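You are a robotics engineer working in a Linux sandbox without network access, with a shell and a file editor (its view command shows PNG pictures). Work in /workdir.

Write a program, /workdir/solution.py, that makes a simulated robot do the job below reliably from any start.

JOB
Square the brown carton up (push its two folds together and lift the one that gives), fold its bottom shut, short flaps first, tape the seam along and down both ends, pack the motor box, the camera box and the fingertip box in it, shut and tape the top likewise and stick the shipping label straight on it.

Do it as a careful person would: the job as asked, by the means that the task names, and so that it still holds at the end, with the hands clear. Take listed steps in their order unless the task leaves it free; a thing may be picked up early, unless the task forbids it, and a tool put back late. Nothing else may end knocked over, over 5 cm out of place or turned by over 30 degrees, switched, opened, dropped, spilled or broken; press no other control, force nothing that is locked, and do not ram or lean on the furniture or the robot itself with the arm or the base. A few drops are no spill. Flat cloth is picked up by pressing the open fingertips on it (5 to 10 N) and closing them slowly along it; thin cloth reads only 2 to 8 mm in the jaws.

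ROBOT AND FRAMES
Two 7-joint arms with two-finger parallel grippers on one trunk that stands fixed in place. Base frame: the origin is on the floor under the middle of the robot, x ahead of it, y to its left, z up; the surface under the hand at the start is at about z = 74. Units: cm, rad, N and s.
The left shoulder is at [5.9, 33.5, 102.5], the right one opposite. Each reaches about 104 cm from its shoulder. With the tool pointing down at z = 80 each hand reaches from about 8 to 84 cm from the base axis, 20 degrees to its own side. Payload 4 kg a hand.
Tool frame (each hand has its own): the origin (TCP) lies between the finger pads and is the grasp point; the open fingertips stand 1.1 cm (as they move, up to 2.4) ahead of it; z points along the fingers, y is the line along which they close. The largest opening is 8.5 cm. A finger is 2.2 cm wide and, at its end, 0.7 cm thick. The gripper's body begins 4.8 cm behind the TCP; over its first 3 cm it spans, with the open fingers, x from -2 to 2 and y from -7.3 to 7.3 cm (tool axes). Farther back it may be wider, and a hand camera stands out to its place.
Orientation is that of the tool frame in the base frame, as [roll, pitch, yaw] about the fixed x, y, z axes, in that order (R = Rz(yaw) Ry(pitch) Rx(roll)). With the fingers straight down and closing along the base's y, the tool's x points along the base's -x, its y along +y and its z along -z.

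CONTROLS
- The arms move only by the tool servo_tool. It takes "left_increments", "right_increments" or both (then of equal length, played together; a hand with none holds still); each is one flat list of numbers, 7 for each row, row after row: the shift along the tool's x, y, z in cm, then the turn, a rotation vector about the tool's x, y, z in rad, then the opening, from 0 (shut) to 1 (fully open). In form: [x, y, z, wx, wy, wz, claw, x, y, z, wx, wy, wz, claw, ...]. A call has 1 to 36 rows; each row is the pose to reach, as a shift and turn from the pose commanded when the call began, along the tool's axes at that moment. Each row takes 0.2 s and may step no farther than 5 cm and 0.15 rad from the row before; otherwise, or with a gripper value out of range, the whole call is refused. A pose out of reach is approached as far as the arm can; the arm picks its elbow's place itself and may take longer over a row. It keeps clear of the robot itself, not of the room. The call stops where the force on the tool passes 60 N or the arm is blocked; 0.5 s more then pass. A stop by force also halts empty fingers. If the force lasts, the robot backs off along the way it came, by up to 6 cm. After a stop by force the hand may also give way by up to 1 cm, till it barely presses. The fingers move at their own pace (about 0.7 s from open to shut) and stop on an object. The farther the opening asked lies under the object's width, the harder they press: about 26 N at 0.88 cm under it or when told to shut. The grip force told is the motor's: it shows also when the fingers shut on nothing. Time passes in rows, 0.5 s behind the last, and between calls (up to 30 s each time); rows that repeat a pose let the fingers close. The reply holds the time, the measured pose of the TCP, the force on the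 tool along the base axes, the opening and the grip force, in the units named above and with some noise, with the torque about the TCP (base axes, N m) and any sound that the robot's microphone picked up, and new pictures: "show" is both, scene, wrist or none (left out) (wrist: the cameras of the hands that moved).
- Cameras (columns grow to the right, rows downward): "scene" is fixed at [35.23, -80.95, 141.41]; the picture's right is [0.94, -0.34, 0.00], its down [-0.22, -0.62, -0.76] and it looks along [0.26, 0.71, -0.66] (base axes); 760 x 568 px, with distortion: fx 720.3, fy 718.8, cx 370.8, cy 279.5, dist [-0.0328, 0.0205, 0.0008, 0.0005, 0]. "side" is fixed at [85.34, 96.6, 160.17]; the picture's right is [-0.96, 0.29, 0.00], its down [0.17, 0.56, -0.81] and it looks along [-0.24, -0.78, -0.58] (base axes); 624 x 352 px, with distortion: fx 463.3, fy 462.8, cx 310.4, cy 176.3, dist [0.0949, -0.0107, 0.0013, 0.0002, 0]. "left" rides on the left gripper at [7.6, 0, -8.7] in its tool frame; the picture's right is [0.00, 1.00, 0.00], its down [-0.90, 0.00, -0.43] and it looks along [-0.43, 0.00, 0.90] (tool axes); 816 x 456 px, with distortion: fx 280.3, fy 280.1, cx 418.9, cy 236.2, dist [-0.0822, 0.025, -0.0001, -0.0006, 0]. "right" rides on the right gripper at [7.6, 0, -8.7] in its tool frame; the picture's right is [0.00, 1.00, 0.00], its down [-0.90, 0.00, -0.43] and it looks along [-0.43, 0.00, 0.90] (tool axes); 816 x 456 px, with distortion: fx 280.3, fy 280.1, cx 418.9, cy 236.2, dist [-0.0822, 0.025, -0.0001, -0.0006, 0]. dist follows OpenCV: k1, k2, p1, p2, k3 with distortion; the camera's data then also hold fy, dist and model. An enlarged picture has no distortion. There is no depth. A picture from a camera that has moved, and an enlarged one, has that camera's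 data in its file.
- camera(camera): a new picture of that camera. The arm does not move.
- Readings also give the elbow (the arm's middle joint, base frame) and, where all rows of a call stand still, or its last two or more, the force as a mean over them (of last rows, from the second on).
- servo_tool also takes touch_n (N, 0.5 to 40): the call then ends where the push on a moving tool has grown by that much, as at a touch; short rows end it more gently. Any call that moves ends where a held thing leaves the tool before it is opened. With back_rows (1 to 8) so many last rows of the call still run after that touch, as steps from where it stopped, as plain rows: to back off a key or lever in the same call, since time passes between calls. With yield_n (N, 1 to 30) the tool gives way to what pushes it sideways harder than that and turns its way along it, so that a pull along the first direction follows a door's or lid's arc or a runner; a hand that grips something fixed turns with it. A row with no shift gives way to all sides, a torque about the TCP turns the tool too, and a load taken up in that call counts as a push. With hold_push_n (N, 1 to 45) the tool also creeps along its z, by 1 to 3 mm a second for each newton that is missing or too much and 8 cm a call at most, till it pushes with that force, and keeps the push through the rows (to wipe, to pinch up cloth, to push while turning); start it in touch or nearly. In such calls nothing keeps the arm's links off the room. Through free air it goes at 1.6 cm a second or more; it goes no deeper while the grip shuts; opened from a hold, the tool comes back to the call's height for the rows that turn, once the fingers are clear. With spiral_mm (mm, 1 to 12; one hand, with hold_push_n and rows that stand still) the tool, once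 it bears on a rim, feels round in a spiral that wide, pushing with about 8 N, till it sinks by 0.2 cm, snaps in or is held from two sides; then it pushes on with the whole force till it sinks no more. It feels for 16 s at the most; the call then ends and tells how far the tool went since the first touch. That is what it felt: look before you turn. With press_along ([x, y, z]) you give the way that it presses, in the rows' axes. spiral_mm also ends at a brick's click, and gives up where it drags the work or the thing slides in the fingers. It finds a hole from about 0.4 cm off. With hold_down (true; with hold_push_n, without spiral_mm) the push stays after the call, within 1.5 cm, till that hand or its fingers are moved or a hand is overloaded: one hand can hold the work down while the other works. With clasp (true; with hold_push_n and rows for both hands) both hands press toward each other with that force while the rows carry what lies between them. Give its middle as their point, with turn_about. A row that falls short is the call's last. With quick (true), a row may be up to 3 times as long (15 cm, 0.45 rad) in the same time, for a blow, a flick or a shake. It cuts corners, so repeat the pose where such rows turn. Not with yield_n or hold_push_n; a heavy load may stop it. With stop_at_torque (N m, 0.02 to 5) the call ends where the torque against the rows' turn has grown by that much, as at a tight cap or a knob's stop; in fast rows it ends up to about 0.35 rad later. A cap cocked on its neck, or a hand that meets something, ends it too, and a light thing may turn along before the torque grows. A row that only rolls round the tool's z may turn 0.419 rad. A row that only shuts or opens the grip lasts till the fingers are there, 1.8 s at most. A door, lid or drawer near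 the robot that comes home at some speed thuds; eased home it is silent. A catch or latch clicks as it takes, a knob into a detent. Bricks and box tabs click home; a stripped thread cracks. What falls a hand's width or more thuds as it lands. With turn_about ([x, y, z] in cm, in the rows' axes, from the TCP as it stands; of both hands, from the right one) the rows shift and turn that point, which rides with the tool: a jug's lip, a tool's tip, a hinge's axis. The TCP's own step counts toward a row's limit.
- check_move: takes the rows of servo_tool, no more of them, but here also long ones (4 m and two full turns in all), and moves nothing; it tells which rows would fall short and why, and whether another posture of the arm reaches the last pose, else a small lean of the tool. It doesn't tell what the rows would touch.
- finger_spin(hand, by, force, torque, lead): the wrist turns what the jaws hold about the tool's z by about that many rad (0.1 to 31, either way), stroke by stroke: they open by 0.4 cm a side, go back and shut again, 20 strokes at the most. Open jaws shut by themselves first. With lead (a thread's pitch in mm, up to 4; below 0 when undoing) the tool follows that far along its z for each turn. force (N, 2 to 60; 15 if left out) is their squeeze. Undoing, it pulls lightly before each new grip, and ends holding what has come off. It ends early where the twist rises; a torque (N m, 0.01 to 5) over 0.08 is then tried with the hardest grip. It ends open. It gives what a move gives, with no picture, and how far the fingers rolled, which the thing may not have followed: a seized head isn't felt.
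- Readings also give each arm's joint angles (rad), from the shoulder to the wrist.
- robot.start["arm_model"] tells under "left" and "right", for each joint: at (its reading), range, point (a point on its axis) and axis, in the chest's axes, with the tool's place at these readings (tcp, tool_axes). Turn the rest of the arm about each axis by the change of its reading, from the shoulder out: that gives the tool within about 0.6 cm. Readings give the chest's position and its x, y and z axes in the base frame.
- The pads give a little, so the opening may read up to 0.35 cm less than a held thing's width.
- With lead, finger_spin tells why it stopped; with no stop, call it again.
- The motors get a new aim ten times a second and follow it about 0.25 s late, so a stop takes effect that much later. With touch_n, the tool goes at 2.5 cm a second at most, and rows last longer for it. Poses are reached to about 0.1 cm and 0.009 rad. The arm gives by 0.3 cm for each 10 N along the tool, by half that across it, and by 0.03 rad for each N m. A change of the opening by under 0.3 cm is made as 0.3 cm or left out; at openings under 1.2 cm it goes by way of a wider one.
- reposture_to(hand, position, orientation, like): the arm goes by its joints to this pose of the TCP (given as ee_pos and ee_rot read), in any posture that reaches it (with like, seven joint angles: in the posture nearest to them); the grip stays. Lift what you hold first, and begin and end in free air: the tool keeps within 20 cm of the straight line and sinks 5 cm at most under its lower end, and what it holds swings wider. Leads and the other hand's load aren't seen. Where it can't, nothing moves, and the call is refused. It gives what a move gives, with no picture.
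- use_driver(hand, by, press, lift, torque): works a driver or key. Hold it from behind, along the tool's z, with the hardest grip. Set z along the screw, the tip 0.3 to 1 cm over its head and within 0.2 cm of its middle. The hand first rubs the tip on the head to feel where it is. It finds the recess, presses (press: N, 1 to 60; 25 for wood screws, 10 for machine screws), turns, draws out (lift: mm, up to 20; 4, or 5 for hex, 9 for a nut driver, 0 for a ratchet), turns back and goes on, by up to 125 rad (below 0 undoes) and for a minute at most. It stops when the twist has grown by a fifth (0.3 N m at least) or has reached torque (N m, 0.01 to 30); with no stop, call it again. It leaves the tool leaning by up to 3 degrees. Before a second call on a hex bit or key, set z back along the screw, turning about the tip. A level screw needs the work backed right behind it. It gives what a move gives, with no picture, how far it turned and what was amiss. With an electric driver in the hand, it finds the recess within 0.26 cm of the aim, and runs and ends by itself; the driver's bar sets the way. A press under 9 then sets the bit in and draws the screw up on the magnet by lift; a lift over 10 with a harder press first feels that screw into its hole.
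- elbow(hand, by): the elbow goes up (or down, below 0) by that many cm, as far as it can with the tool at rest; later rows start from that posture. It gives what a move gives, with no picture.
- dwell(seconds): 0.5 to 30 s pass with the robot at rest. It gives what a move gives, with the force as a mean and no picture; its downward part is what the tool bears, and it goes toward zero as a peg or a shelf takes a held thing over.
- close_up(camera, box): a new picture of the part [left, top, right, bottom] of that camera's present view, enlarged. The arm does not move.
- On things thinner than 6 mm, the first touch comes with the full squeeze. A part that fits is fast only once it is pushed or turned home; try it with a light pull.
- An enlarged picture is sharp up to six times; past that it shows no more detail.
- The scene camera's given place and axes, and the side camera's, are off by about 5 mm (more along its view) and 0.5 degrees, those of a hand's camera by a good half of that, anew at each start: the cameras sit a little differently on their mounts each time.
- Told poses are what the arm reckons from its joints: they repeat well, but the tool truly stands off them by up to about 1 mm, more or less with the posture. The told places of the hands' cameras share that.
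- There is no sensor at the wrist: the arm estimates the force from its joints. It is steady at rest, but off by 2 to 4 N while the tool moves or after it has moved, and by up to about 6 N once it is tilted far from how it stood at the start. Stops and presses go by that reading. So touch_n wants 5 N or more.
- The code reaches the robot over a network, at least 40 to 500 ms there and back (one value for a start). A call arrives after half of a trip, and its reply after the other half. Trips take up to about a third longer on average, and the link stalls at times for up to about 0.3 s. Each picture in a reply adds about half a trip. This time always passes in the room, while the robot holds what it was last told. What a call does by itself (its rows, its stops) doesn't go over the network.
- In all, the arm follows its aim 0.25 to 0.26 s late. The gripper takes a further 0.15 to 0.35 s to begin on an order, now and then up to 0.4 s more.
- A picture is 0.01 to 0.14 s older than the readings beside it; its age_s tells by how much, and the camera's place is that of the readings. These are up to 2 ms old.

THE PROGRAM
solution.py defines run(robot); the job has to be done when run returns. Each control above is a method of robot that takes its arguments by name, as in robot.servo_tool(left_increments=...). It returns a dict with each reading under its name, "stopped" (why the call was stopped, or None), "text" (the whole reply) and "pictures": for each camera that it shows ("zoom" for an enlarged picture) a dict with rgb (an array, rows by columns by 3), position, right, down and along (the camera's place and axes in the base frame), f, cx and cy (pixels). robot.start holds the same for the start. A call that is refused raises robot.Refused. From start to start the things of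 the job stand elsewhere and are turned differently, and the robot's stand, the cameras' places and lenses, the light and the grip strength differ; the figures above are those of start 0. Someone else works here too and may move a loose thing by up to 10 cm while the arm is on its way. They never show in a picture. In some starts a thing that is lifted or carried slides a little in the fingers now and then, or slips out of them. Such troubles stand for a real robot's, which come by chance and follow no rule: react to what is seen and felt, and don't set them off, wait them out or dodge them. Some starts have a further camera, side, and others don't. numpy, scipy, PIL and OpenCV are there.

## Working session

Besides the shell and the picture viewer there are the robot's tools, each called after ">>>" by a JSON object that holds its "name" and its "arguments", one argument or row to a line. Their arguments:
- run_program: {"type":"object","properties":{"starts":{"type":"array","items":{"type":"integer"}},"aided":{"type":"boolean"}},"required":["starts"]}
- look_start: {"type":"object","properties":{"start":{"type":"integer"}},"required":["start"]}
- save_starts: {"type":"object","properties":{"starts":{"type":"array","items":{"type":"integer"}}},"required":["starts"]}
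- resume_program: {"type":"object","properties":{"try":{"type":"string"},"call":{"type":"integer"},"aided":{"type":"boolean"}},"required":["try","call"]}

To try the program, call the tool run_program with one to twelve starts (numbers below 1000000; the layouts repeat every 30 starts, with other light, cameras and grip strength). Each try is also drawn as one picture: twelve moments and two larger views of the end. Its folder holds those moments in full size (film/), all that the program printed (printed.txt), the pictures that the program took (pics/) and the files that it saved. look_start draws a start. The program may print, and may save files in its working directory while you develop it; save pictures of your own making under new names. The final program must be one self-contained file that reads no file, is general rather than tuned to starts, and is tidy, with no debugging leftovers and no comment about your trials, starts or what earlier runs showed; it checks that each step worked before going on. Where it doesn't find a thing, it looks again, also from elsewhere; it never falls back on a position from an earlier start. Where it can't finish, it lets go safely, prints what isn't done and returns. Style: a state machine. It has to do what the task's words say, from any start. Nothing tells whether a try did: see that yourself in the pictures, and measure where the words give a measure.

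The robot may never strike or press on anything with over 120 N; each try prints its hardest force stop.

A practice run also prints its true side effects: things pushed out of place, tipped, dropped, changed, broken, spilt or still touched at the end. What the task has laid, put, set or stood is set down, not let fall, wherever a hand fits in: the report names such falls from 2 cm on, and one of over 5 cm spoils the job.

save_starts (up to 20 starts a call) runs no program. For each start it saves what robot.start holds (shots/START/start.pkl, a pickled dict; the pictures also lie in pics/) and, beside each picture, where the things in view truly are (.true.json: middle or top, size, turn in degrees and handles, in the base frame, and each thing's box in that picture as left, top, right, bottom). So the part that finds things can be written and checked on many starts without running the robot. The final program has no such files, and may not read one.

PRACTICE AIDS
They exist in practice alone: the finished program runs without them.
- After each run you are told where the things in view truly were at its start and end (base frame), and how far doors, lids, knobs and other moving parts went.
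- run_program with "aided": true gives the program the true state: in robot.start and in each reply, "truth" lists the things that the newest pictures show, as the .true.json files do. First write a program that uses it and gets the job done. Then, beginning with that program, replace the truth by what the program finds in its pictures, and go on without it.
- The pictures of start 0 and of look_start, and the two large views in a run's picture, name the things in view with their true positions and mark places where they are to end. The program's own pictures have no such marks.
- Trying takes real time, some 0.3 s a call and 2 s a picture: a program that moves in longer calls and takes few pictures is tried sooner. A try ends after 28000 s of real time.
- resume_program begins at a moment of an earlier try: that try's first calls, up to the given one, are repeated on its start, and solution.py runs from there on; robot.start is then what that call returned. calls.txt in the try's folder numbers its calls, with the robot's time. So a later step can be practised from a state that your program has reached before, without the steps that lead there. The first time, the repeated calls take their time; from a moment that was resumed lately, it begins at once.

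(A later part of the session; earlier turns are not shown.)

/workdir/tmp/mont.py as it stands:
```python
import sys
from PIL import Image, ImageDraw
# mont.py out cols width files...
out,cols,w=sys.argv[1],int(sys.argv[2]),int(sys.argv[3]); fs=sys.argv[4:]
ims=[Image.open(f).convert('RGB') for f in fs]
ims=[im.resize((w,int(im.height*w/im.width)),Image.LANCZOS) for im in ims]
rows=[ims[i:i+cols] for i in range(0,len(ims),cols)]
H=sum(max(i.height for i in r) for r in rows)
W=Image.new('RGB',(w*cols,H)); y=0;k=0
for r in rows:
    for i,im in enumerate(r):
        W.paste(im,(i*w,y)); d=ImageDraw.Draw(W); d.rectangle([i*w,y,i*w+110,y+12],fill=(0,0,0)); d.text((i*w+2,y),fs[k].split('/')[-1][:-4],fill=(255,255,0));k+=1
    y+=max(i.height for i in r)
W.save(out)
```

>>> {"name": "run_program", "arguments": {
  "starts": [0,1,2,4,6,7,16,23],
  "aided": true
}}

```text
start 0: the program crashed; ended at 38 s after 9 calls; force stops 0; side effects: none; picture: runs/037_start0/film.png
truly, at the start (base frame, cm): brown carton middle [61.8, -15.9, 74.2], turned -95.0 degrees; motor box middle [43.8, 5.2, 76.0], turned -66.0 degrees; brown carton inside top [57.3, -15.5, 83.4], turned -95.0 degrees; camera box middle [43.2, 29.3, 75.7], turned -32.0 degrees; fingertip box middle [45.1, 17.0, 75.5], turned 45.0 degrees; shipping label middle [65.6, 15.8, 81.5], turned -83.0 degrees; brown carton left bottom flap middle [52.7, -13.2, 74.9], turned to 0.0 degrees (shut 90.0, open 0.0); brown carton front bottom flap middle [52.1, -15.0, 74.2], turned to 0.0 degrees (shut 90.0, open 0.0); brown carton back bottom flap middle [50.6, -33.2, 75.2], turned to 0.0 degrees (shut 90.0, open 0.0); brown carton right bottom flap middle [50.8, -35.1, 74.5], turned to -0.0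 degrees (shut 90.0, open 0.0); brown carton left wall middle [62.0, -14.0, 74.9], turned to 2.0 degrees (shut 90.0, open 0.0); brown carton back wall middle [60.2, -34.0, 75.2], turned to 178.0 degrees (shut 90.0, open 0.0); brown carton right wall middle [60.0, -35.9, 74.5], turned to 2.0 degrees (shut 90.0, open 0.0); label feeder middle [68.2, 16.1, 77.7], turned -83.0 degrees; brown carton left top flap middle [71.2, -14.8, 74.9], turned to 0.0 degrees (shut 90.0, open 0.0); brown carton front top flap middle [71.4, -16.7, 74.2], turned to 0.0 degrees (shut 90.0, open 0.0)
truly, at the end (base frame, cm): brown carton middle [61.8, -15.9, 74.2], turned -95.0 degrees; motor box middle [43.8, 5.2, 76.0], turned -66.0 degrees; brown carton inside top [57.3, -15.5, 83.4], turned -95.0 degrees; camera box middle [43.2, 29.3, 75.7], turned -32.0 degrees; fingertip box middle [45.1, 17.0, 75.5], turned 45.0 degrees; shipping label middle [65.6, 15.8, 81.5], turned -83.0 degrees; red tape gun middle [55.9, -54.6, 76.9], turned 10.0 degrees; pen pot middle [57.5, -72.0, 78.9], turned -90.0 degrees; masking tape middle [63.5, 32.0, 75.2], turned -90.0 degrees; label feeder middle [68.2, 16.1, 77.7], turned -83.0 degrees; brown carton right bottom flap middle [50.8, -35.1, 74.5], turned to -0.0 degrees (shut 90.0, open 0.0); brown carton back bottom flap middle [50.6, -33.2, 75.2], turned to 0.0 degrees (shut 90.0, open 0.0); brown carton right wall middle [60.0, -35.9, 74.5], turned to 2.0 degrees (shut 90.0, open 0.0); brown carton back wall middle [60.2, -34.0, 75.2], turned to 178.0 degrees (shut 90.0, open 0.0); brown carton right top flap middle [69.3, -36.7, 74.5], turned to -0.0 degrees (shut 90.0, open 0.0); brown carton back top flap middle [69.8, -34.8, 75.2], turned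 to 0.0 degrees (shut 90.0, open 0.0)
truly, parts that move: brown carton left bottom flap turns from 90 (shut) to 0 (open) degrees: 0 at the start, 0 to 0 on the way, 0 at the end; brown carton front bottom flap turns from 90 (shut) to 0 (open) degrees: 0 at the start, 0 to 0 on the way, 0 at the end; brown carton back bottom flap turns from 90 (shut) to 0 (open) degrees: 0 at the start, 0 to 0 on the way, 0 at the end; brown carton right bottom flap turns from 90 (shut) to 0 (open) degrees: -0 at the start, -0 to -0 on the way, -0 at the end; brown carton left wall turns from 90 (shut) to 0 (open) degrees: 2 at the start, 2 to 2 on the way, 2 at the end; brown carton back wall turns from 90 (shut) to 0 (open) degrees: 178 at the start, 178 to 178 on the way, 178 at the end; brown carton right wall turns from 90 (shut) to 0 (open) degrees: 2 at the start, 2 to 2 on the way, 2 at the end; brown carton left top flap turns from 90 (shut) to 0 (open) degrees: 0 at the start, 0 to 0 on the way, 0 at the end
left [-0.02  0.25 -0.87  1.46  0.32  1.41  2.28] [-0.01  0.25 -0.85  1.46  0.32  1.4   2.29] [ 0.02  0.   -0.01] 19.7
right [-0.07 -0.02  0.09  1.67 -0.03  1.31 -2.97] [-0.15 -0.01  0.02  1.67 -0.03  1.31 -2.96] [-0.   -0.05 -0.03] 19.7
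left [-0.58  0.4  -0.56  1.43 -0.32  1.4   1.68] [-0.57  0.4  -0.56  1.43 -0.32  1.4   1.68] [ 0.04 -0.01  0.03] 37.7
right [-0.86  0.7  -0.38  0.91 -0.21  1.84  2.07] [-0.87  0.7  -0.41  0.9  -0.19  1.85  2.05] [ 0.   -0.05  0.05] 37.7
Traceback (most recent call last):
  File "solution.py", line 545, in run
    plans=rig.plan_both(opts,blocks); rig.begin(plans,blocks,settle=False)
  File "solution.py", line 374, in plan_both
    raise Trouble("the two arms have no way to do it")
<run_path>.Trouble: the two arms have no way to do it

start 1: the program crashed; ended at 25 s after 9 calls; force stops 0; side effects: none; picture: runs/037_start1/film.png
truly, at the start (base frame, cm): brown carton middle [38.8, -23.9, 74.2], turned -76.0 degrees; motor box middle [30.2, 0.0, 76.0], turned -42.0 degrees; brown carton inside top [34.5, -25.0, 83.4], turned -76.0 degrees; camera box middle [30.6, 15.7, 75.7], turned 136.0 degrees; fingertip box middle [39.3, 7.1, 75.5], turned 89.0 degrees; shipping label middle [51.6, 5.5, 81.5], turned -98.0 degrees; brown carton back wall middle [43.3, -41.5, 75.2], turned to 178.0 degrees (shut 90.0, open 0.0); brown carton right wall middle [43.8, -43.4, 74.5], turned to 2.0 degrees (shut 90.0, open 0.0); brown carton back top flap middle [52.7, -39.1, 75.2], turned to 0.0 degrees (shut 90.0, open 0.0); brown carton right top flap middle [52.8, -41.0, 74.5], turned to -0.0 degrees (shut 90.0, open 0.0); brown carton back bottom flap middle [33.9, -43.9, 75.2], turned to 0.0 degrees (shut 90.0, open 0.0); brown carton right bottom flap middle [34.8, -45.7, 74.5], turned to -0.0 degrees (shut 90.0, open 0.0); label feeder middle [54.1, 5.1, 77.7], turned -98.0 degrees; leaflet middle [69.9, -33.0, 87.3], turned -90.0 degrees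; red tape gun middle [40.9, -64.6, 76.9], turned 10.0 degrees; brown carton left wall middle [38.3, -22.1, 74.9], turned to 2.0 degrees (shut 90.0, open 0.0)
truly, at the end (base frame, cm): brown carton middle [38.8, -23.9, 74.2], turned -76.0 degrees; motor box middle [30.2, 0.0, 76.0], turned -42.0 degrees; brown carton inside top [34.5, -25.0, 83.4], turned -76.0 degrees; camera box middle [30.6, 15.7, 75.7], turned 136.0 degrees; fingertip box middle [39.3, 7.1, 75.5], turned 89.0 degrees; shipping label middle [51.6, 5.5, 81.5], turned -98.0 degrees; masking tape middle [48.5, 22.0, 75.2], turned -90.0 degrees; red tape gun middle [40.9, -64.6, 76.9], turned 10.0 degrees; brown carton right wall middle [43.8, -43.4, 74.5], turned to 2.0 degrees (shut 90.0, open 0.0); brown carton back wall middle [43.3, -41.5, 75.2], turned to 178.0 degrees (shut 90.0, open 0.0); brown carton right top flap middle [52.8, -41.0, 74.5], turned to -0.0 degrees (shut 90.0, open 0.0); brown carton back top flap middle [52.7, -39.1, 75.2], turned to 0.0 degrees (shut 90.0, open 0.0); label feeder middle [54.1, 5.1, 77.7], turned -98.0 degrees; brown carton right bottom flap middle [34.8, -45.7, 74.5], turned to -0.0 degrees (shut 90.0, open 0.0); brown carton back bottom flap middle [33.9, -43.9, 75.2], turned to 0.0 degrees (shut 90.0, open 0.0); leaflet middle [69.9, -33.0, 87.3], turned -90.0 degrees
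truly, parts that move: brown carton back wall turns from 90 (shut) to 0 (open) degrees: 178 at the start, 178 to 178 on the way, 178 at the end; brown carton right wall turns from 90 (shut) to 0 (open) degrees: 2 at the start, 2 to 2 on the way, 2 at the end; brown carton back top flap turns from 90 (shut) to 0 (open) degrees: 0 at the start, 0 to 0 on the way, 0 at the end; brown carton right top flap turns from 90 (shut) to 0 (open) degrees: -0 at the start, -0 to -0 on the way, -0 at the end; brown carton back bottom flap turns from 90 (shut) to 0 (open) degrees: 0 at the start, 0 to 0 on the way, 0 at the end; brown carton right bottom flap turns from 90 (shut) to 0 (open) degrees: -0 at the start, -0 to -0 on the way, -0 at the end; brown carton left wall turns from 90 (shut) to 0 (open) degrees: 2 at the start, 2 to 2 on the way, 2 at the end
left [ 0.31  0.19 -0.42  1.47  0.19  1.38  2.4 ] [ 0.31  0.18 -0.41  1.47  0.19  1.38  2.4 ] [ 0.02  0.02 -0.01] 6.3
right [-0.07 -0.02  0.09  1.67 -0.03  1.31 -2.97] [ 0.1  -0.02  0.26  1.68 -0.02  1.31 -2.98] [ 0.02 -0.02 -0.  ] 6.3
left [-0.43  0.37 -0.33  1.44 -0.41  1.43  1.76] [-0.42  0.37 -0.32  1.44 -0.41  1.44  1.76] [0.02 0.   0.04] 24.8
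right [-0.86  0.7  -0.38  0.91 -0.21  1.85  2.07] [-0.86  0.7  -0.39  0.9  -0.21  1.85  2.06] [ 0.02  0.04 -0.  ] 24.8
Traceback (most recent call last):
  File "solution.py", line 545, in run
    plans=rig.plan_both(opts,blocks); rig.begin(plans,blocks,settle=False)
  File "solution.py", line 374, in plan_both
    raise Trouble("the two arms have no way to do it")
<run_path>.Trouble: the two arms have no way to do it

start 2: the program crashed; ended at 46 s after 10 calls; force stops 0; side effects: none; picture: runs/037_start2/film.png
truly, at the start (base frame, cm): brown carton middle [56.8, -9.1, 74.2], turned -109.0 degrees; motor box middle [50.8, 25.7, 76.0], turned 130.0 degrees; brown carton inside top [52.5, -7.7, 83.4], turned -109.0 degrees; camera box middle [39.9, 20.6, 75.7], turned 4.0 degrees; fingertip box middle [61.8, 22.4, 75.5], turned 180.0 degrees; shipping label middle [64.0, 13.0, 81.5], turned -90.0 degrees; brown carton left bottom flap middle [48.6, -4.4, 74.9], turned to 0.0 degrees (shut 90.0, open 0.0); brown carton front bottom flap middle [47.6, -6.1, 74.2], turned to 0.0 degrees (shut 90.0, open 0.0); brown carton back bottom flap middle [41.8, -23.3, 75.2], turned to 0.0 degrees (shut 90.0, open 0.0); brown carton left wall middle [57.4, -7.3, 74.9], turned to 2.0 degrees (shut 90.0, open 0.0); brown carton right bottom flap middle [41.5, -25.2, 74.5], turned to -0.0 degrees (shut 90.0, open 0.0); masking tape middle [63.5, 32.0, 75.2], turned -90.0 degrees; brown carton back wall middle [51.0, -26.4, 75.2], turned to 178.0 degrees (shut 90.0, open 0.0); brown carton right wall middle [50.3, -28.2, 74.5], turned to 2.0 degrees (shut 90.0, open 0.0); label feeder middle [66.6, 13.0, 77.7], turned -90.0 degrees; brown carton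 left top flap middle [66.2, -10.3, 74.9], turned to 0.0 degrees (shut 90.0, open 0.0)
truly, at the end (base frame, cm): brown carton middle [56.8, -9.1, 74.2], turned -109.0 degrees; motor box middle [50.8, 25.7, 76.0], turned 130.0 degrees; brown carton inside top [52.5, -7.7, 83.4], turned -109.0 degrees; camera box middle [39.9, 20.6, 75.7], turned 4.0 degrees; fingertip box middle [61.8, 22.4, 75.5], turned 180.0 degrees; shipping label middle [64.0, 13.0, 81.5], turned -90.0 degrees; red tape gun middle [55.9, -54.6, 76.9], turned 10.0 degrees; pen pot middle [57.5, -72.0, 78.9], turned -90.0 degrees; masking tape middle [63.5, 32.0, 75.2], turned -90.0 degrees; label feeder middle [66.6, 13.0, 77.7], turned -90.0 degrees; brown carton right top flap middle [59.2, -31.2, 74.5], turned to -0.0 degrees (shut 90.0, open 0.0); brown carton back top flap middle [60.1, -29.5, 75.2], turned to 0.0 degrees (shut 90.0, open 0.0); brown carton right wall middle [50.3, -28.2, 74.5], turned to 2.0 degrees (shut 90.0, open 0.0); brown carton back wall middle [51.0, -26.4, 75.2], turned to 178.0 degrees (shut 90.0, open 0.0)
truly, parts that move: brown carton left bottom flap turns from 90 (shut) to 0 (open) degrees: 0 at the start, 0 to 0 on the way, 0 at the end; brown carton front bottom flap turns from 90 (shut) to 0 (open) degrees: 0 at the start, 0 to 0 on the way, 0 at the end; brown carton back bottom flap turns from 90 (shut) to 0 (open) degrees: 0 at the start, 0 to 0 on the way, 0 at the end; brown carton left wall turns from 90 (shut) to 0 (open) degrees: 2 at the start, 2 to 2 on the way, 2 at the end; brown carton right bottom flap turns from 90 (shut) to 0 (open) degrees: -0 at the start, -0 to -0 on the way, -0 at the end; brown carton back wall turns from 90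 (shut) to 0 (open) degrees: 178 at the start, 178 to 178 on the way, 178 at the end; brown carton right wall turns from 90 (shut) to 0 (open) degrees: 2 at the start, 2 to 2 on the way, 2 at the end; brown carton left top flap turns from 90 (shut) to 0 (open) degrees: 0 at the start, 0 to 0 on the way, 0 at the end
left [ 0.55  0.17 -0.11  1.47  0.13  1.37  2.46] [ 0.57  0.17 -0.09  1.48  0.13  1.37  2.46] [ 0.02  0.   -0.01] 24.5
right [-0.07 -0.02  0.09  1.67 -0.03  1.31 -2.97] [-0.03 -0.02  0.13  1.67 -0.02  1.32 -2.97] [ 0.01 -0.01  0.03] 24.5
left [-0.26  0.35 -0.09  1.44 -0.49  1.47  1.83] [-0.26  0.35 -0.07  1.44 -0.5   1.47  1.84] [ 0.02 -0.01 -0.04] 44.7
right [-0.86  0.7  -0.38  0.91 -0.21  1.85  2.07] [-0.87  0.7  -0.41  0.91 -0.2   1.84  2.06] [-0.01  0.01  0.02] 44.7
Traceback (most recent call last):
  File "solution.py", line 545, in run
    plans=rig.plan_both(opts,blocks); rig.begin(plans,blocks,settle=False)
  File "solution.py", line 374, in plan_both
    raise Trouble("the two arms have no way to do it")
<run_path>.Trouble: the two arms have no way to do it

start 4: the program crashed; ended at 38 s after 9 calls; force stops 0; side effects: none; picture: runs/037_start4/film.png
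truly, at the start (base frame, cm): brown carton middle [45.9, -9.4, 74.2], turned -106.0 degrees; motor box middle [41.4, 39.0, 76.0], turned -169.0 degrees; brown carton inside top [41.6, -8.2, 83.4], turned -106.0 degrees; camera box middle [37.5, 28.1, 75.7], turned 19.0 degrees; fingertip box middle [34.8, 16.7, 75.5], turned -3.0 degrees; shipping label middle [47.4, 17.9, 81.5], turned -88.0 degrees; label feeder middle [50.0, 18.0, 77.7], turned -88.0 degrees; masking tape middle [53.5, 37.0, 75.2], turned -90.0 degrees; brown carton left wall middle [46.4, -7.6, 74.9], turned to 2.0 degrees (shut 90.0, open 0.0); brown carton back wall middle [40.8, -26.9, 75.2], turned to 178.0 degrees (shut 90.0, open 0.0); brown carton left bottom flap middle [37.5, -5.0, 74.9], turned to 0.0 degrees (shut 90.0, open 0.0); brown carton front bottom flap middle [36.6, -6.7, 74.2], turned to 0.0 degrees (shut 90.0, open 0.0); brown carton left top flap middle [55.3, -10.2, 74.9], turned to 0.0 degrees (shut 90.0, open 0.0); brown carton front top flap middle [55.2, -12.1, 74.2], turned to 0.0 degrees (shut 90.0, open 0.0); brown carton back bottom flap middle [31.5, -24.2, 75.2], turned to 0.0 degrees (shut 90.0, open 0.0); brown carton right wall middle [40.2, -28.7, 74.5], turned to 2.0 degrees (shut 90.0, open 0.0)
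truly, at the end (base frame, cm): brown carton middle [45.9, -9.4, 74.2], turned -106.0 degrees; motor box middle [41.4, 39.0, 76.0], turned -169.0 degrees; brown carton inside top [41.6, -8.2, 83.4], turned -106.0 degrees; camera box middle [37.5, 28.1, 75.7], turned 19.0 degrees; fingertip box middle [34.8, 16.7, 75.5], turned -3.0 degrees; shipping label middle [47.4, 17.9, 81.5], turned -88.0 degrees; label feeder middle [50.0, 18.0, 77.7], turned -88.0 degrees; red tape gun middle [45.9, -49.6, 76.9], turned 10.0 degrees; pen pot middle [47.5, -67.0, 78.9], turned -90.0 degrees; masking tape middle [53.5, 37.0, 75.2], turned -90.0 degrees; brown carton right top flap middle [49.2, -31.3, 74.5], turned to -0.0 degrees (shut 90.0, open 0.0); brown carton back top flap middle [50.1, -29.6, 75.2], turned to 0.0 degrees (shut 90.0, open 0.0); duct tape middle [76.5, -60.0, 76.4], turned -90.0 degrees; parts bin middle [79.5, 27.0, 80.2], turned -90.0 degrees; brown carton right wall middle [40.2, -28.7, 74.5], turned to 2.0 degrees (shut 90.0, open 0.0); brown carton back wall middle [40.8, -26.9, 75.2], turned to 178.0 degrees (shut 90.0, open 0.0)
truly, parts that move: brown carton left wall turns from 90 (shut) to 0 (open) degrees: 2 at the start, 2 to 2 on the way, 2 at the end; brown carton back wall turns from 90 (shut) to 0 (open) degrees: 178 at the start, 178 to 178 on the way, 178 at the end; brown carton left bottom flap turns from 90 (shut) to 0 (open) degrees: 0 at the start, 0 to 0 on the way, 0 at the end; brown carton front bottom flap turns from 90 (shut) to 0 (open) degrees: 0 at the start, 0 to 0 on the way, 0 at the end; brown carton left top flap turns from 90 (shut) to 0 (open) degrees: 0 at the start, 0 to 0 on the way, 0 at the end; brown carton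 front top flap turns from 90 (shut) to 0 (open) degrees: 0 at the start, 0 to 0 on the way, 0 at the end; brown carton back bottom flap turns from 90 (shut) to 0 (open) degrees: 0 at the start, 0 to 0 on the way, 0 at the end; brown carton right wall turns from 90 (shut) to 0 (open) degrees: 2 at the start, 2 to 2 on the way, 2 at the end
left [-0.01  0.25 -0.86  1.46  0.32  1.4   2.28] [-0.01  0.25 -0.86  1.45  0.32  1.41  2.29] [-0.01  0.01  0.02] 19.9
right [-0.07 -0.02  0.09  1.67 -0.03  1.31 -2.97] [-0.13 -0.01  0.04  1.67 -0.03  1.32 -2.96] [ 0.01 -0.02  0.03] 19.9
left [-0.58  0.4  -0.56  1.43 -0.32  1.4   1.68] [-0.57  0.4  -0.55  1.44 -0.33  1.4   1.69] [-0.02 -0.01 -0.02] 38.0
right [-0.86  0.7  -0.38  0.91 -0.21  1.84  2.07] [-0.87  0.7  -0.42  0.91 -0.19  1.84  2.05] [ 0.01 -0.01 -0.  ] 38.0
Traceback (most recent call last):
  File "solution.py", line 545, in run
    plans=rig.plan_both(opts,blocks); rig.begin(plans,blocks,settle=False)
  File "solution.py", line 374, in plan_both
    raise Trouble("the two arms have no way to do it")
<run_path>.Trouble: the two arms have no way to do it

start 6: the program crashed; ended at 27 s after 9 calls; force stops 0; side effects: none; picture: runs/037_start6/film.png
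truly, at the start (base frame, cm): brown carton middle [52.1, -26.3, 74.2], turned -96.0 degrees; motor box middle [39.3, -1.8, 76.0], turned -77.0 degrees; brown carton inside top [47.6, -25.9, 83.4], turned -96.0 degrees; camera box middle [49.5, 2.5, 75.7], turned 138.0 degrees; fingertip box middle [52.8, -8.2, 75.5], turned -162.0 degrees; shipping label middle [65.5, -2.0, 81.5], turned -56.0 degrees; brown carton back bottom flap middle [40.6, -43.4, 75.2], turned to 0.0 degrees (shut 90.0, open 0.0); brown carton back wall middle [50.3, -44.4, 75.2], turned to 178.0 degrees (shut 90.0, open 0.0); brown carton right bottom flap middle [40.8, -45.4, 74.5], turned to -0.0 degrees (shut 90.0, open 0.0); brown carton right wall middle [50.1, -46.3, 74.5], turned to 2.0 degrees (shut 90.0, open 0.0); label feeder middle [67.7, -0.6, 77.7], turned -56.0 degrees; brown carton back top flap middle [59.9, -45.4, 75.2], turned to 0.0 degrees (shut 90.0, open 0.0); brown carton right top flap middle [59.3, -47.2, 74.5], turned to -0.0 degrees (shut 90.0, open 0.0); brown carton front bottom flap middle [42.4, -25.3, 74.2], turned to 0.0 degrees (shut 90.0, open 0.0); brown carton left bottom flap middle [43.0, -23.5, 74.9], turned to 0.0 degrees (shut 90.0, open 0.0); masking tape middle [63.5, 17.0, 75.2], turned -90.0 degrees
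truly, at the end (base frame, cm): brown carton middle [52.1, -26.3, 74.2], turned -96.0 degrees; motor box middle [39.3, -1.8, 76.0], turned -77.0 degrees; brown carton inside top [47.6, -25.9, 83.4], turned -96.0 degrees; camera box middle [49.5, 2.5, 75.7], turned 138.0 degrees; fingertip box middle [52.8, -8.2, 75.5], turned -162.0 degrees; shipping label middle [65.5, -2.0, 81.5], turned -56.0 degrees; brown carton back wall middle [50.3, -44.4, 75.2], turned to 178.0 degrees (shut 90.0, open 0.0); brown carton right wall middle [50.1, -46.3, 74.5], turned to 2.0 degrees (shut 90.0, open 0.0); red tape gun middle [55.9, -69.6, 76.9], turned 10.0 degrees; brown carton back top flap middle [59.9, -45.4, 75.2], turned to 0.0 degrees (shut 90.0, open 0.0); brown carton right top flap middle [59.3, -47.2, 74.5], turned to -0.0 degrees (shut 90.0, open 0.0); brown carton back bottom flap middle [40.6, -43.4, 75.2], turned to 0.0 degrees (shut 90.0, open 0.0); brown carton right bottom flap middle [40.8, -45.4, 74.5], turned to -0.0 degrees (shut 90.0, open 0.0); masking tape middle [63.5, 17.0, 75.2], turned -90.0 degrees; label feeder middle [67.7, -0.6, 77.7], turned -56.0 degrees
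truly, parts that move: brown carton back bottom flap turns from 90 (shut) to 0 (open) degrees: 0 at the start, 0 to 0 on the way, 0 at the end; brown carton back wall turns from 90 (shut) to 0 (open) degrees: 178 at the start, 178 to 178 on the way, 178 at the end; brown carton right bottom flap turns from 90 (shut) to 0 (open) degrees: -0 at the start, -0 to -0 on the way, -0 at the end; brown carton right wall turns from 90 (shut) to 0 (open) degrees: 2 at the start, 2 to 2 on the way, 2 at the end; brown carton back top flap turns from 90 (shut) to 0 (open) degrees: 0 at the start, 0 to 0 on the way, 0 at the end; brown carton right top flap turns from 90 (shut) to 0 (open) degrees: -0 at the start, -0 to -0 on the way, -0 at the end; brown carton front bottom flap turns from 90 (shut) to 0 (open) degrees: 0 at the start, 0 to 0 on the way, 0 at the end; brown carton left bottom flap turns from 90 (shut) to 0 (open) degrees: 0 at the start, 0 to 0 on the way, 0 at the end
left [ 0.3   0.19 -0.43  1.46  0.2   1.38  2.4 ] [ 0.3   0.18 -0.42  1.47  0.19  1.37  2.4 ] [ 0.02  0.01 -0.03] 7.7
right [-0.07 -0.01  0.09  1.67 -0.03  1.31 -2.97] [ 0.12 -0.02  0.28  1.68 -0.02  1.31 -2.98] [ 0.03  0.02 -0.03] 7.7
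left [-0.43  0.37 -0.33  1.44 -0.41  1.43  1.76] [-0.42  0.37 -0.32  1.43 -0.41  1.44  1.76] [ 0.05  0.   -0.01] 26.4
right [-0.86  0.7  -0.38  0.9  -0.21  1.85  2.07] [-0.87  0.7  -0.41  0.9  -0.2   1.85  2.05] [ 0.01 -0.02  0.03] 26.4
Traceback (most recent call last):
  File "solution.py", line 545, in run
    plans=rig.plan_both(opts,blocks); rig.begin(plans,blocks,settle=False)
  File "solution.py", line 374, in plan_both
    raise Trouble("the two arms have no way to do it")
<run_path>.Trouble: the two arms have no way to do it

start 7: the program crashed; ended at 14 s after 9 calls; force stops 0; side effects: none; picture: runs/037_start7/film.png
truly, at the start (base frame, cm): brown carton middle [62.0, -17.2, 74.2], turned -109.0 degrees; motor box middle [51.1, 2.2, 76.0], turned -108.0 degrees; brown carton inside top [57.8, -15.7, 83.4], turned -109.0 degrees; camera box middle [54.7, 18.5, 75.7], turned 121.0 degrees; fingertip box middle [62.1, 2.8, 75.5], turned 98.0 degrees; shipping label middle [70.5, 7.3, 81.5], turned -83.0 degrees; brown carton back bottom flap middle [46.8, -31.2, 75.2], turned to 0.0 degrees (shut 90.0, open 0.0); brown carton left bottom flap middle [53.8, -12.3, 74.9], turned to 0.0 degrees (shut 90.0, open 0.0); brown carton front bottom flap middle [52.8, -14.0, 74.2], turned to 0.0 degrees (shut 90.0, open 0.0); brown carton right bottom flap middle [46.6, -33.1, 74.5], turned to -0.0 degrees (shut 90.0, open 0.0); brown carton back wall middle [56.0, -34.4, 75.2], turned to 178.0 degrees (shut 90.0, open 0.0); brown carton left wall middle [62.6, -15.4, 74.9], turned to 2.0 degrees (shut 90.0, open 0.0); brown carton right wall middle [55.3, -36.2, 74.5], turned to 2.0 degrees (shut 90.0, open 0.0); masking tape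 middle [68.5, 27.0, 75.2], turned -90.0 degrees; brown carton back top flap middle [65.1, -37.6, 75.2], turned to 0.0 degrees (shut 90.0, open 0.0)
truly, at the end (base frame, cm): brown carton middle [62.0, -17.2, 74.2], turned -109.0 degrees; motor box middle [51.1, 2.2, 76.0], turned -108.0 degrees; brown carton inside top [57.8, -15.7, 83.4], turned -109.0 degrees; camera box middle [54.7, 18.5, 75.7], turned 121.0 degrees; fingertip box middle [62.1, 2.8, 75.5], turned 98.0 degrees; shipping label middle [70.5, 7.3, 81.5], turned -83.0 degrees; red tape gun middle [60.9, -59.6, 76.9], turned 10.0 degrees; masking tape middle [68.5, 27.0, 75.2], turned -90.0 degrees; brown carton back wall middle [56.0, -34.4, 75.2], turned to 178.0 degrees (shut 90.0, open 0.0); brown carton right top flap middle [64.1, -39.2, 74.5], turned to -0.0 degrees (shut 90.0, open 0.0); pen pot middle [62.5, -77.0, 78.9], turned -90.0 degrees; brown carton back top flap middle [65.1, -37.6, 75.2], turned to 0.0 degrees (shut 90.0, open 0.0); brown carton right bottom flap middle [46.6, -33.1, 74.5], turned to -0.0 degrees (shut 90.0, open 0.0); brown carton back bottom flap middle [46.8, -31.2, 75.2], turned to 0.0 degrees (shut 90.0, open 0.0); label feeder middle [73.1, 7.6, 77.7], turned -83.0 degrees
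truly, parts that move: brown carton back bottom flap turns from 90 (shut) to 0 (open) degrees: 0 at the start, 0 to 0 on the way, 0 at the end; brown carton left bottom flap turns from 90 (shut) to 0 (open) degrees: 0 at the start, 0 to 0 on the way, 0 at the end; brown carton front bottom flap turns from 90 (shut) to 0 (open) degrees: 0 at the start, 0 to 0 on the way, 0 at the end; brown carton right bottom flap turns from 90 (shut) to 0 (open) degrees: -0 at the start, -0 to -0 on the way, -0 at the end; brown carton back wall turns from 90 (shut) to 0 (open) degrees: 178 at the start, 178 to 178 on the way, 178 at the end; brown carton left wall turns from 90 (shut) to 0 (open) degrees: 2 at the start, 2 to 2 on the way, 2 at the end; brown carton right wall turns from 90 (shut) to 0 (open) degrees: 2 at the start, 2 to 2 on the way, 2 at the end; brown carton back top flap turns from 90 (shut) to 0 (open) degrees: 0 at the start, 0 to 0 on the way, 0 at the end
left [ 0.07  0.23 -0.74  1.46  0.28  1.39  2.32] [ 0.09  0.22 -0.72  1.46  0.27  1.39  2.33] [-0.03 -0.03 -0.03] 6.1
right [-1.39  0.48 -1.81  1.64  0.54  1.46  2.71] [-1.37  0.5  -1.83  1.64  0.56  1.48  2.68] [0.01 0.02 0.01] 6.1
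left [-0.48  0.38 -0.41  1.44 -0.38  1.42  1.73] [-0.48  0.38 -0.41  1.44 -0.38  1.42  1.73] [-0.03  0.    0.02] 13.0
right [-1.06  0.84 -1.02  0.89  0.18  1.84  1.8 ] [-1.06  0.83 -1.01  0.89  0.17  1.83  1.8 ] [ 0.    0.04 -0.  ] 13.0
Traceback (most recent call last):
  File "solution.py", line 545, in run
    plans=rig.plan_both(opts,blocks); rig.begin(plans,blocks,settle=False)
  File "solution.py", line 374, in plan_both
    raise Trouble("the two arms have no way to do it")
<run_path>.Trouble: the two arms have no way to do it

start 16: the program crashed; ended at 37 s after 9 calls; force stops 0; side effects: none; picture: runs/037_start16/film.png
truly, at the start (base frame, cm): brown carton middle [35.4, -11.0, 74.2], turned -85.0 degrees; motor box middle [30.2, 6.5, 76.0], turned -48.0 degrees; brown carton inside top [31.0, -11.4, 83.4], turned -85.0 degrees; camera box middle [40.0, 26.5, 75.7], turned 129.0 degrees; fingertip box middle [42.8, 12.6, 75.5], turned 118.0 degrees; shipping label middle [53.6, 13.8, 81.5], turned -83.0 degrees; label feeder middle [56.2, 14.1, 77.7], turned -83.0 degrees; brown carton left top flap middle [44.5, -8.3, 74.9], turned to 0.0 degrees (shut 90.0, open 0.0); brown carton front top flap middle [45.1, -10.1, 74.2], turned to 0.0 degrees (shut 90.0, open 0.0); brown carton left wall middle [35.3, -9.1, 74.9], turned to 2.0 degrees (shut 90.0, open 0.0); brown carton back top flap middle [46.7, -28.3, 75.2], turned to 0.0 degrees (shut 90.0, open 0.0); brown carton back wall middle [37.0, -29.1, 75.2], turned to 178.0 degrees (shut 90.0, open 0.0); brown carton right top flap middle [46.4, -30.2, 74.5], turned to -0.0 degrees (shut 90.0, open 0.0); brown carton right wall middle [37.2, -31.0, 74.5], turned to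 2.0 degrees (shut 90.0, open 0.0); masking tape middle [53.5, 32.0, 75.2], turned -90.0 degrees; brown carton left bottom flap middle [26.0, -9.9, 74.9], turned to 0.0 degrees (shut 90.0, open 0.0)
truly, at the end (base frame, cm): brown carton middle [35.4, -11.0, 74.2], turned -85.0 degrees; motor box middle [30.2, 6.5, 76.0], turned -48.0 degrees; brown carton inside top [31.0, -11.4, 83.4], turned -85.0 degrees; camera box middle [40.0, 26.5, 75.7], turned 129.0 degrees; fingertip box middle [42.8, 12.6, 75.5], turned 118.0 degrees; shipping label middle [53.6, 13.8, 81.5], turned -83.0 degrees; red tape gun middle [45.9, -54.6, 76.9], turned 10.0 degrees; label feeder middle [56.2, 14.1, 77.7], turned -83.0 degrees; masking tape middle [53.5, 32.0, 75.2], turned -90.0 degrees; pen pot middle [47.5, -72.0, 78.9], turned -90.0 degrees; brown carton right top flap middle [46.4, -30.2, 74.5], turned to -0.0 degrees (shut 90.0, open 0.0); brown carton back top flap middle [46.7, -28.3, 75.2], turned to 0.0 degrees (shut 90.0, open 0.0); duct tape middle [76.5, -65.0, 76.4], turned -90.0 degrees; parts bin middle [79.5, 22.0, 80.2], turned -90.0 degrees; brown carton right wall middle [37.2, -31.0, 74.5], turned to 2.0 degrees (shut 90.0, open 0.0); brown carton back wall middle [37.0, -29.1, 75.2], turned to 178.0 degrees (shut 90.0, open 0.0)
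truly, parts that move: brown carton left top flap turns from 90 (shut) to 0 (open) degrees: 0 at the start, 0 to 0 on the way, 0 at the end; brown carton front top flap turns from 90 (shut) to 0 (open) degrees: 0 at the start, 0 to 0 on the way, 0 at the end; brown carton left wall turns from 90 (shut) to 0 (open) degrees: 2 at the start, 2 to 2 on the way, 2 at the end; brown carton back top flap turns from 90 (shut) to 0 (open) degrees: 0 at the start, 0 to 0 on the way, 0 at the end; brown carton back wall turns from 90 (shut) to 0 (open) degrees: 178 at the start, 178 to 178 on the way, 178 at the end; brown carton right top flap turns from 90 (shut) to 0 (open) degrees: -0 at the start, -0 to -0 on the way, -0 at the end; brown carton right wall turns from 90 (shut) to 0 (open) degrees: 2 at the start, 2 to 2 on the way, 2 at the end; brown carton left bottom flap turns from 90 (shut) to 0 (open) degrees: 0 at the start, 0 to 0 on the way, 0 at the end
left [ 0.07  0.23 -0.74  1.46  0.28  1.39  2.32] [ 0.08  0.22 -0.72  1.46  0.27  1.39  2.34] [0.08 0.02 0.04] 18.9
right [-0.07 -0.01  0.09  1.67 -0.03  1.31 -2.97] [-0.14 -0.01  0.02  1.67 -0.02  1.31 -2.97] [ 0.02  0.05 -0.02] 18.9
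left [-0.48  0.38 -0.41  1.44 -0.38  1.42  1.73] [-0.48  0.38 -0.4   1.44 -0.38  1.42  1.74] [ 0.   -0.04  0.02] 37.0
right [-0.86  0.7  -0.38  0.9  -0.21  1.85  2.07] [-0.87  0.7  -0.41  0.9  -0.2   1.84  2.05] [ 0.    0.04 -0.03] 37.0
Traceback (most recent call last):
  File "solution.py", line 545, in run
    plans=rig.plan_both(opts,blocks); rig.begin(plans,blocks,settle=False)
  File "solution.py", line 374, in plan_both
    raise Trouble("the two arms have no way to do it")
<run_path>.Trouble: the two arms have no way to do it

start 23: the program crashed; ended at 12 s after 9 calls; force stops 0; side effects: none; picture: runs/037_start23/film.png
truly, at the start (base frame, cm): brown carton middle [63.1, -25.3, 74.2], turned -124.0 degrees; motor box middle [48.2, -2.7, 76.0], turned -65.0 degrees; brown carton inside top [59.4, -22.9, 83.4], turned -124.0 degrees; camera box middle [46.5, 7.4, 75.7], turned -158.0 degrees; fingertip box middle [58.0, -3.4, 75.5], turned -127.0 degrees; shipping label middle [69.1, 2.2, 81.5], turned -81.0 degrees; brown carton back wall middle [53.0, -40.4, 75.2], turned to 178.0 degrees (shut 90.0, open 0.0); brown carton back bottom flap middle [44.9, -35.0, 75.2], turned to 0.0 degrees (shut 90.0, open 0.0); brown carton right bottom flap middle [44.2, -36.8, 74.5], turned to -0.0 degrees (shut 90.0, open 0.0); brown carton left wall middle [64.2, -23.7, 74.9], turned to 2.0 degrees (shut 90.0, open 0.0); brown carton front bottom flap middle [55.1, -19.9, 74.2], turned to 0.0 degrees (shut 90.0, open 0.0); brown carton left bottom flap middle [56.5, -18.6, 74.9], turned to 0.0 degrees (shut 90.0, open 0.0); brown carton back top flap middle [61.0, -45.8, 75.2], turned to 0.0 degrees (shut 90.0, open 0.0); brown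 carton front top flap middle [71.1, -30.7, 74.2], turned to 0.0 degrees (shut 90.0, open 0.0); brown carton left top flap middle [71.9, -28.9, 74.9], turned to 0.0 degrees (shut 90.0, open 0.0); red tape gun middle [60.9, -64.6, 76.9], turned 10.0 degrees
truly, at the end (base frame, cm): brown carton middle [63.1, -25.3, 74.2], turned -124.0 degrees; motor box middle [48.2, -2.7, 76.0], turned -65.0 degrees; brown carton inside top [59.4, -22.9, 83.4], turned -124.0 degrees; camera box middle [46.5, 7.4, 75.7], turned -158.0 degrees; fingertip box middle [58.0, -3.4, 75.5], turned -127.0 degrees; shipping label middle [69.1, 2.2, 81.5], turned -81.0 degrees; red tape gun middle [60.9, -64.6, 76.9], turned 10.0 degrees; brown carton back top flap middle [61.0, -45.8, 75.2], turned to 0.0 degrees (shut 90.0, open 0.0); brown carton back wall middle [53.0, -40.4, 75.2], turned to 178.0 degrees (shut 90.0, open 0.0); masking tape middle [68.5, 22.0, 75.2], turned -90.0 degrees; brown carton back bottom flap middle [44.9, -35.0, 75.2], turned to 0.0 degrees (shut 90.0, open 0.0); pen pot middle [62.5, -82.0, 78.9], turned -90.0 degrees; label feeder middle [71.7, 2.6, 77.7], turned -81.0 degrees
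truly, parts that move: brown carton back wall turns from 90 (shut) to 0 (open) degrees: 178 at the start, 178 to 178 on the way, 178 at the end; brown carton back bottom flap turns from 90 (shut) to 0 (open) degrees: 0 at the start, 0 to 0 on the way, 0 at the end; brown carton right bottom flap turns from 90 (shut) to 0 (open) degrees: -0 at the start, -0 to -0 on the way, -0 at the end; brown carton left wall turns from 90 (shut) to 0 (open) degrees: 2 at the start, 2 to 2 on the way, 2 at the end; brown carton front bottom flap turns from 90 (shut) to 0 (open) degrees: 0 at the start, 0 to 0 on the way, 0 at the end; brown carton left bottom flap turns from 90 (shut) to 0 (open) degrees: 0 at the start, 0 to 0 on the way, 0 at the end; brown carton back top flap turns from 90 (shut) to 0 (open) degrees: 0 at the start, 0 to 0 on the way, 0 at the end; brown carton front top flap turns from 90 (shut) to 0 (open) degrees: 0 at the start, 0 to 0 on the way, 0 at the end
left [ 0.22  0.2  -0.53  1.46  0.22  1.38  2.38] [ 0.22  0.2  -0.53  1.46  0.22  1.39  2.38] [0.01 0.02 0.01] 5.4
right [-1.37  0.5  -1.83  1.64  0.57  1.48  2.67] [-1.36  0.52 -1.85  1.64  0.59  1.49  2.65] [-0.07  0.03  0.01] 5.4
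left [-0.43  0.37 -0.33  1.44 -0.41  1.43  1.76] [-0.42  0.36 -0.31  1.44 -0.41  1.43  1.77] [-0.05  0.    0.01] 11.6
right [-1.07  0.84 -1.05  0.89  0.2   1.84  1.79] [-1.06  0.84 -1.03  0.89  0.18  1.84  1.8 ] [-0.07 -0.02 -0.05] 11.6
Traceback (most recent call last):
  File "solution.py", line 545, in run
    plans=rig.plan_both(opts,blocks); rig.begin(plans,blocks,settle=False)
  File "solution.py", line 374, in plan_both
    raise Trouble("the two arms have no way to do it")
<run_path>.Trouble: the two arms have no way to do it
```

```bash
cd /workdir && ls runs/037_start1/pics && python3 tmp/mont.py tmp/m.png 2 816 $(ls runs/037_start1/pics/00[1-9]*.png) $(ls runs/037_start23/pics/00[1-9]*.png)
```

```text
000_left.json
000_left.png
000_right.json
000_right.png
000_scene.json
000_scene.png
000_side.json
000_side.png
005_left.json
005_left.png
006_right.json
006_right.png
010_left.json
010_left.png
011_right.json
011_right.png
```

View /workdir/tmp/m.png

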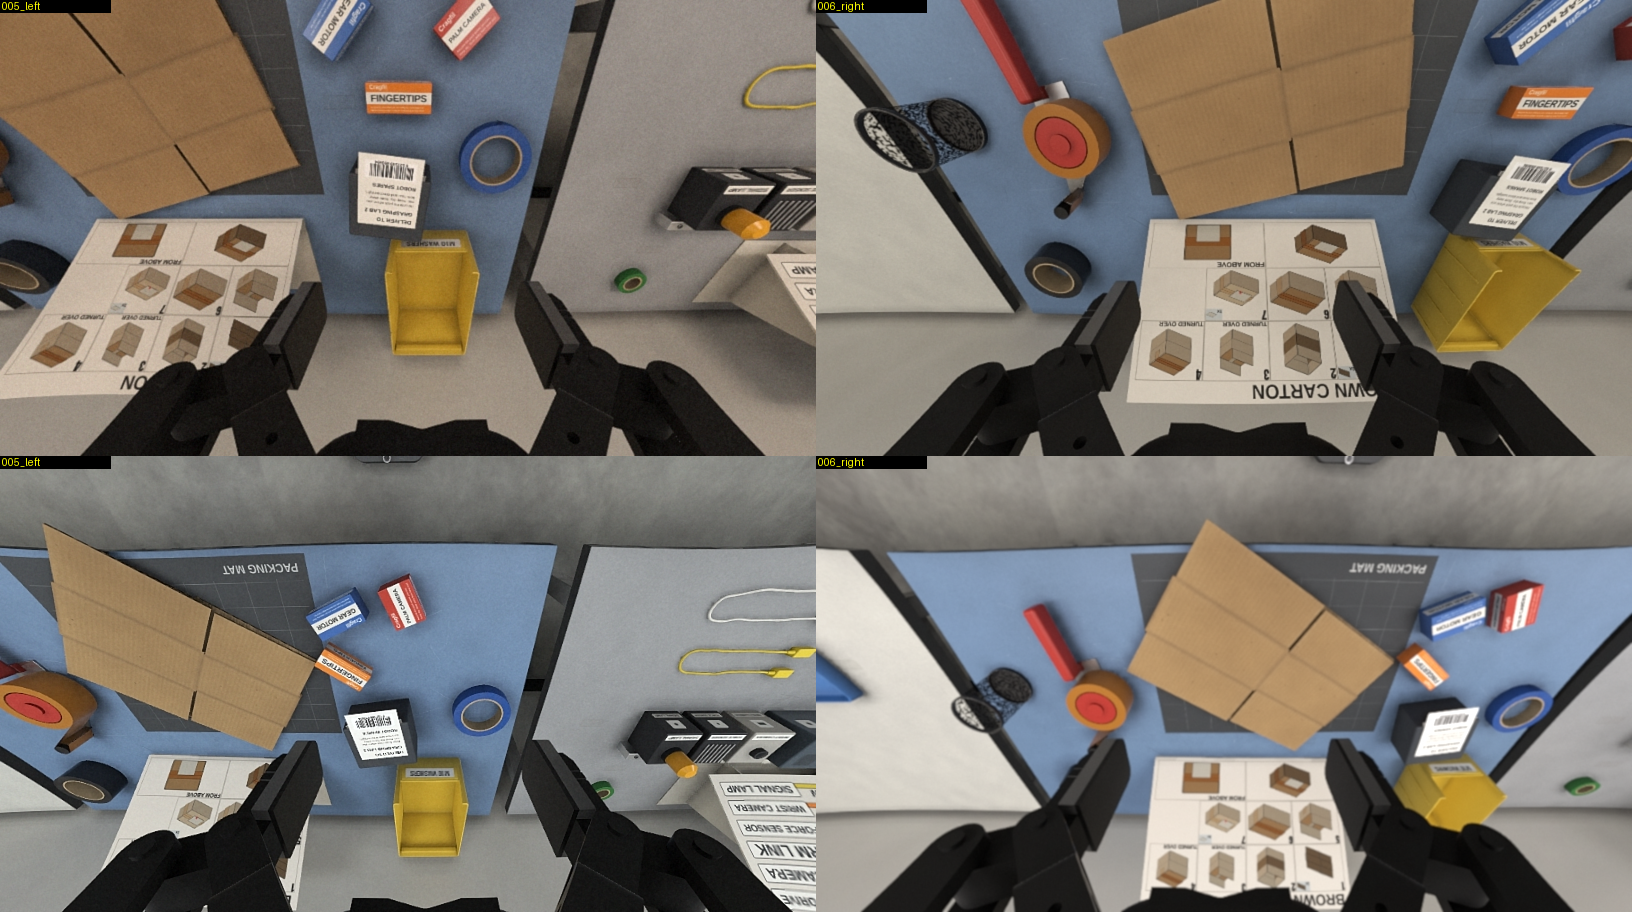

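```bash
cd /workdir && python3 tmp/mont.py tmp/m.png 2 700 $(ls runs/037_start1/pics/01*.png) $(ls runs/037_start23/pics/01*.png); cat runs/037_start1/pics/010_left.json | head -c 700
```

```text
{"position": [50.1, 24.33, 119.79], "right": [-1.0, 0.0002, 0.0031], "down": [-0.0001, 0.9965, -0.0836], "along": [-0.0031, -0.0836, -0.9965], "f": 280.3, "cx": 418.9, "cy": 236.2, "fy": 280.1, "dist": [-0.0822, 0.025, -0.0001, -0.0006, 0], "model": "radial", "age_s": 0.016}
```

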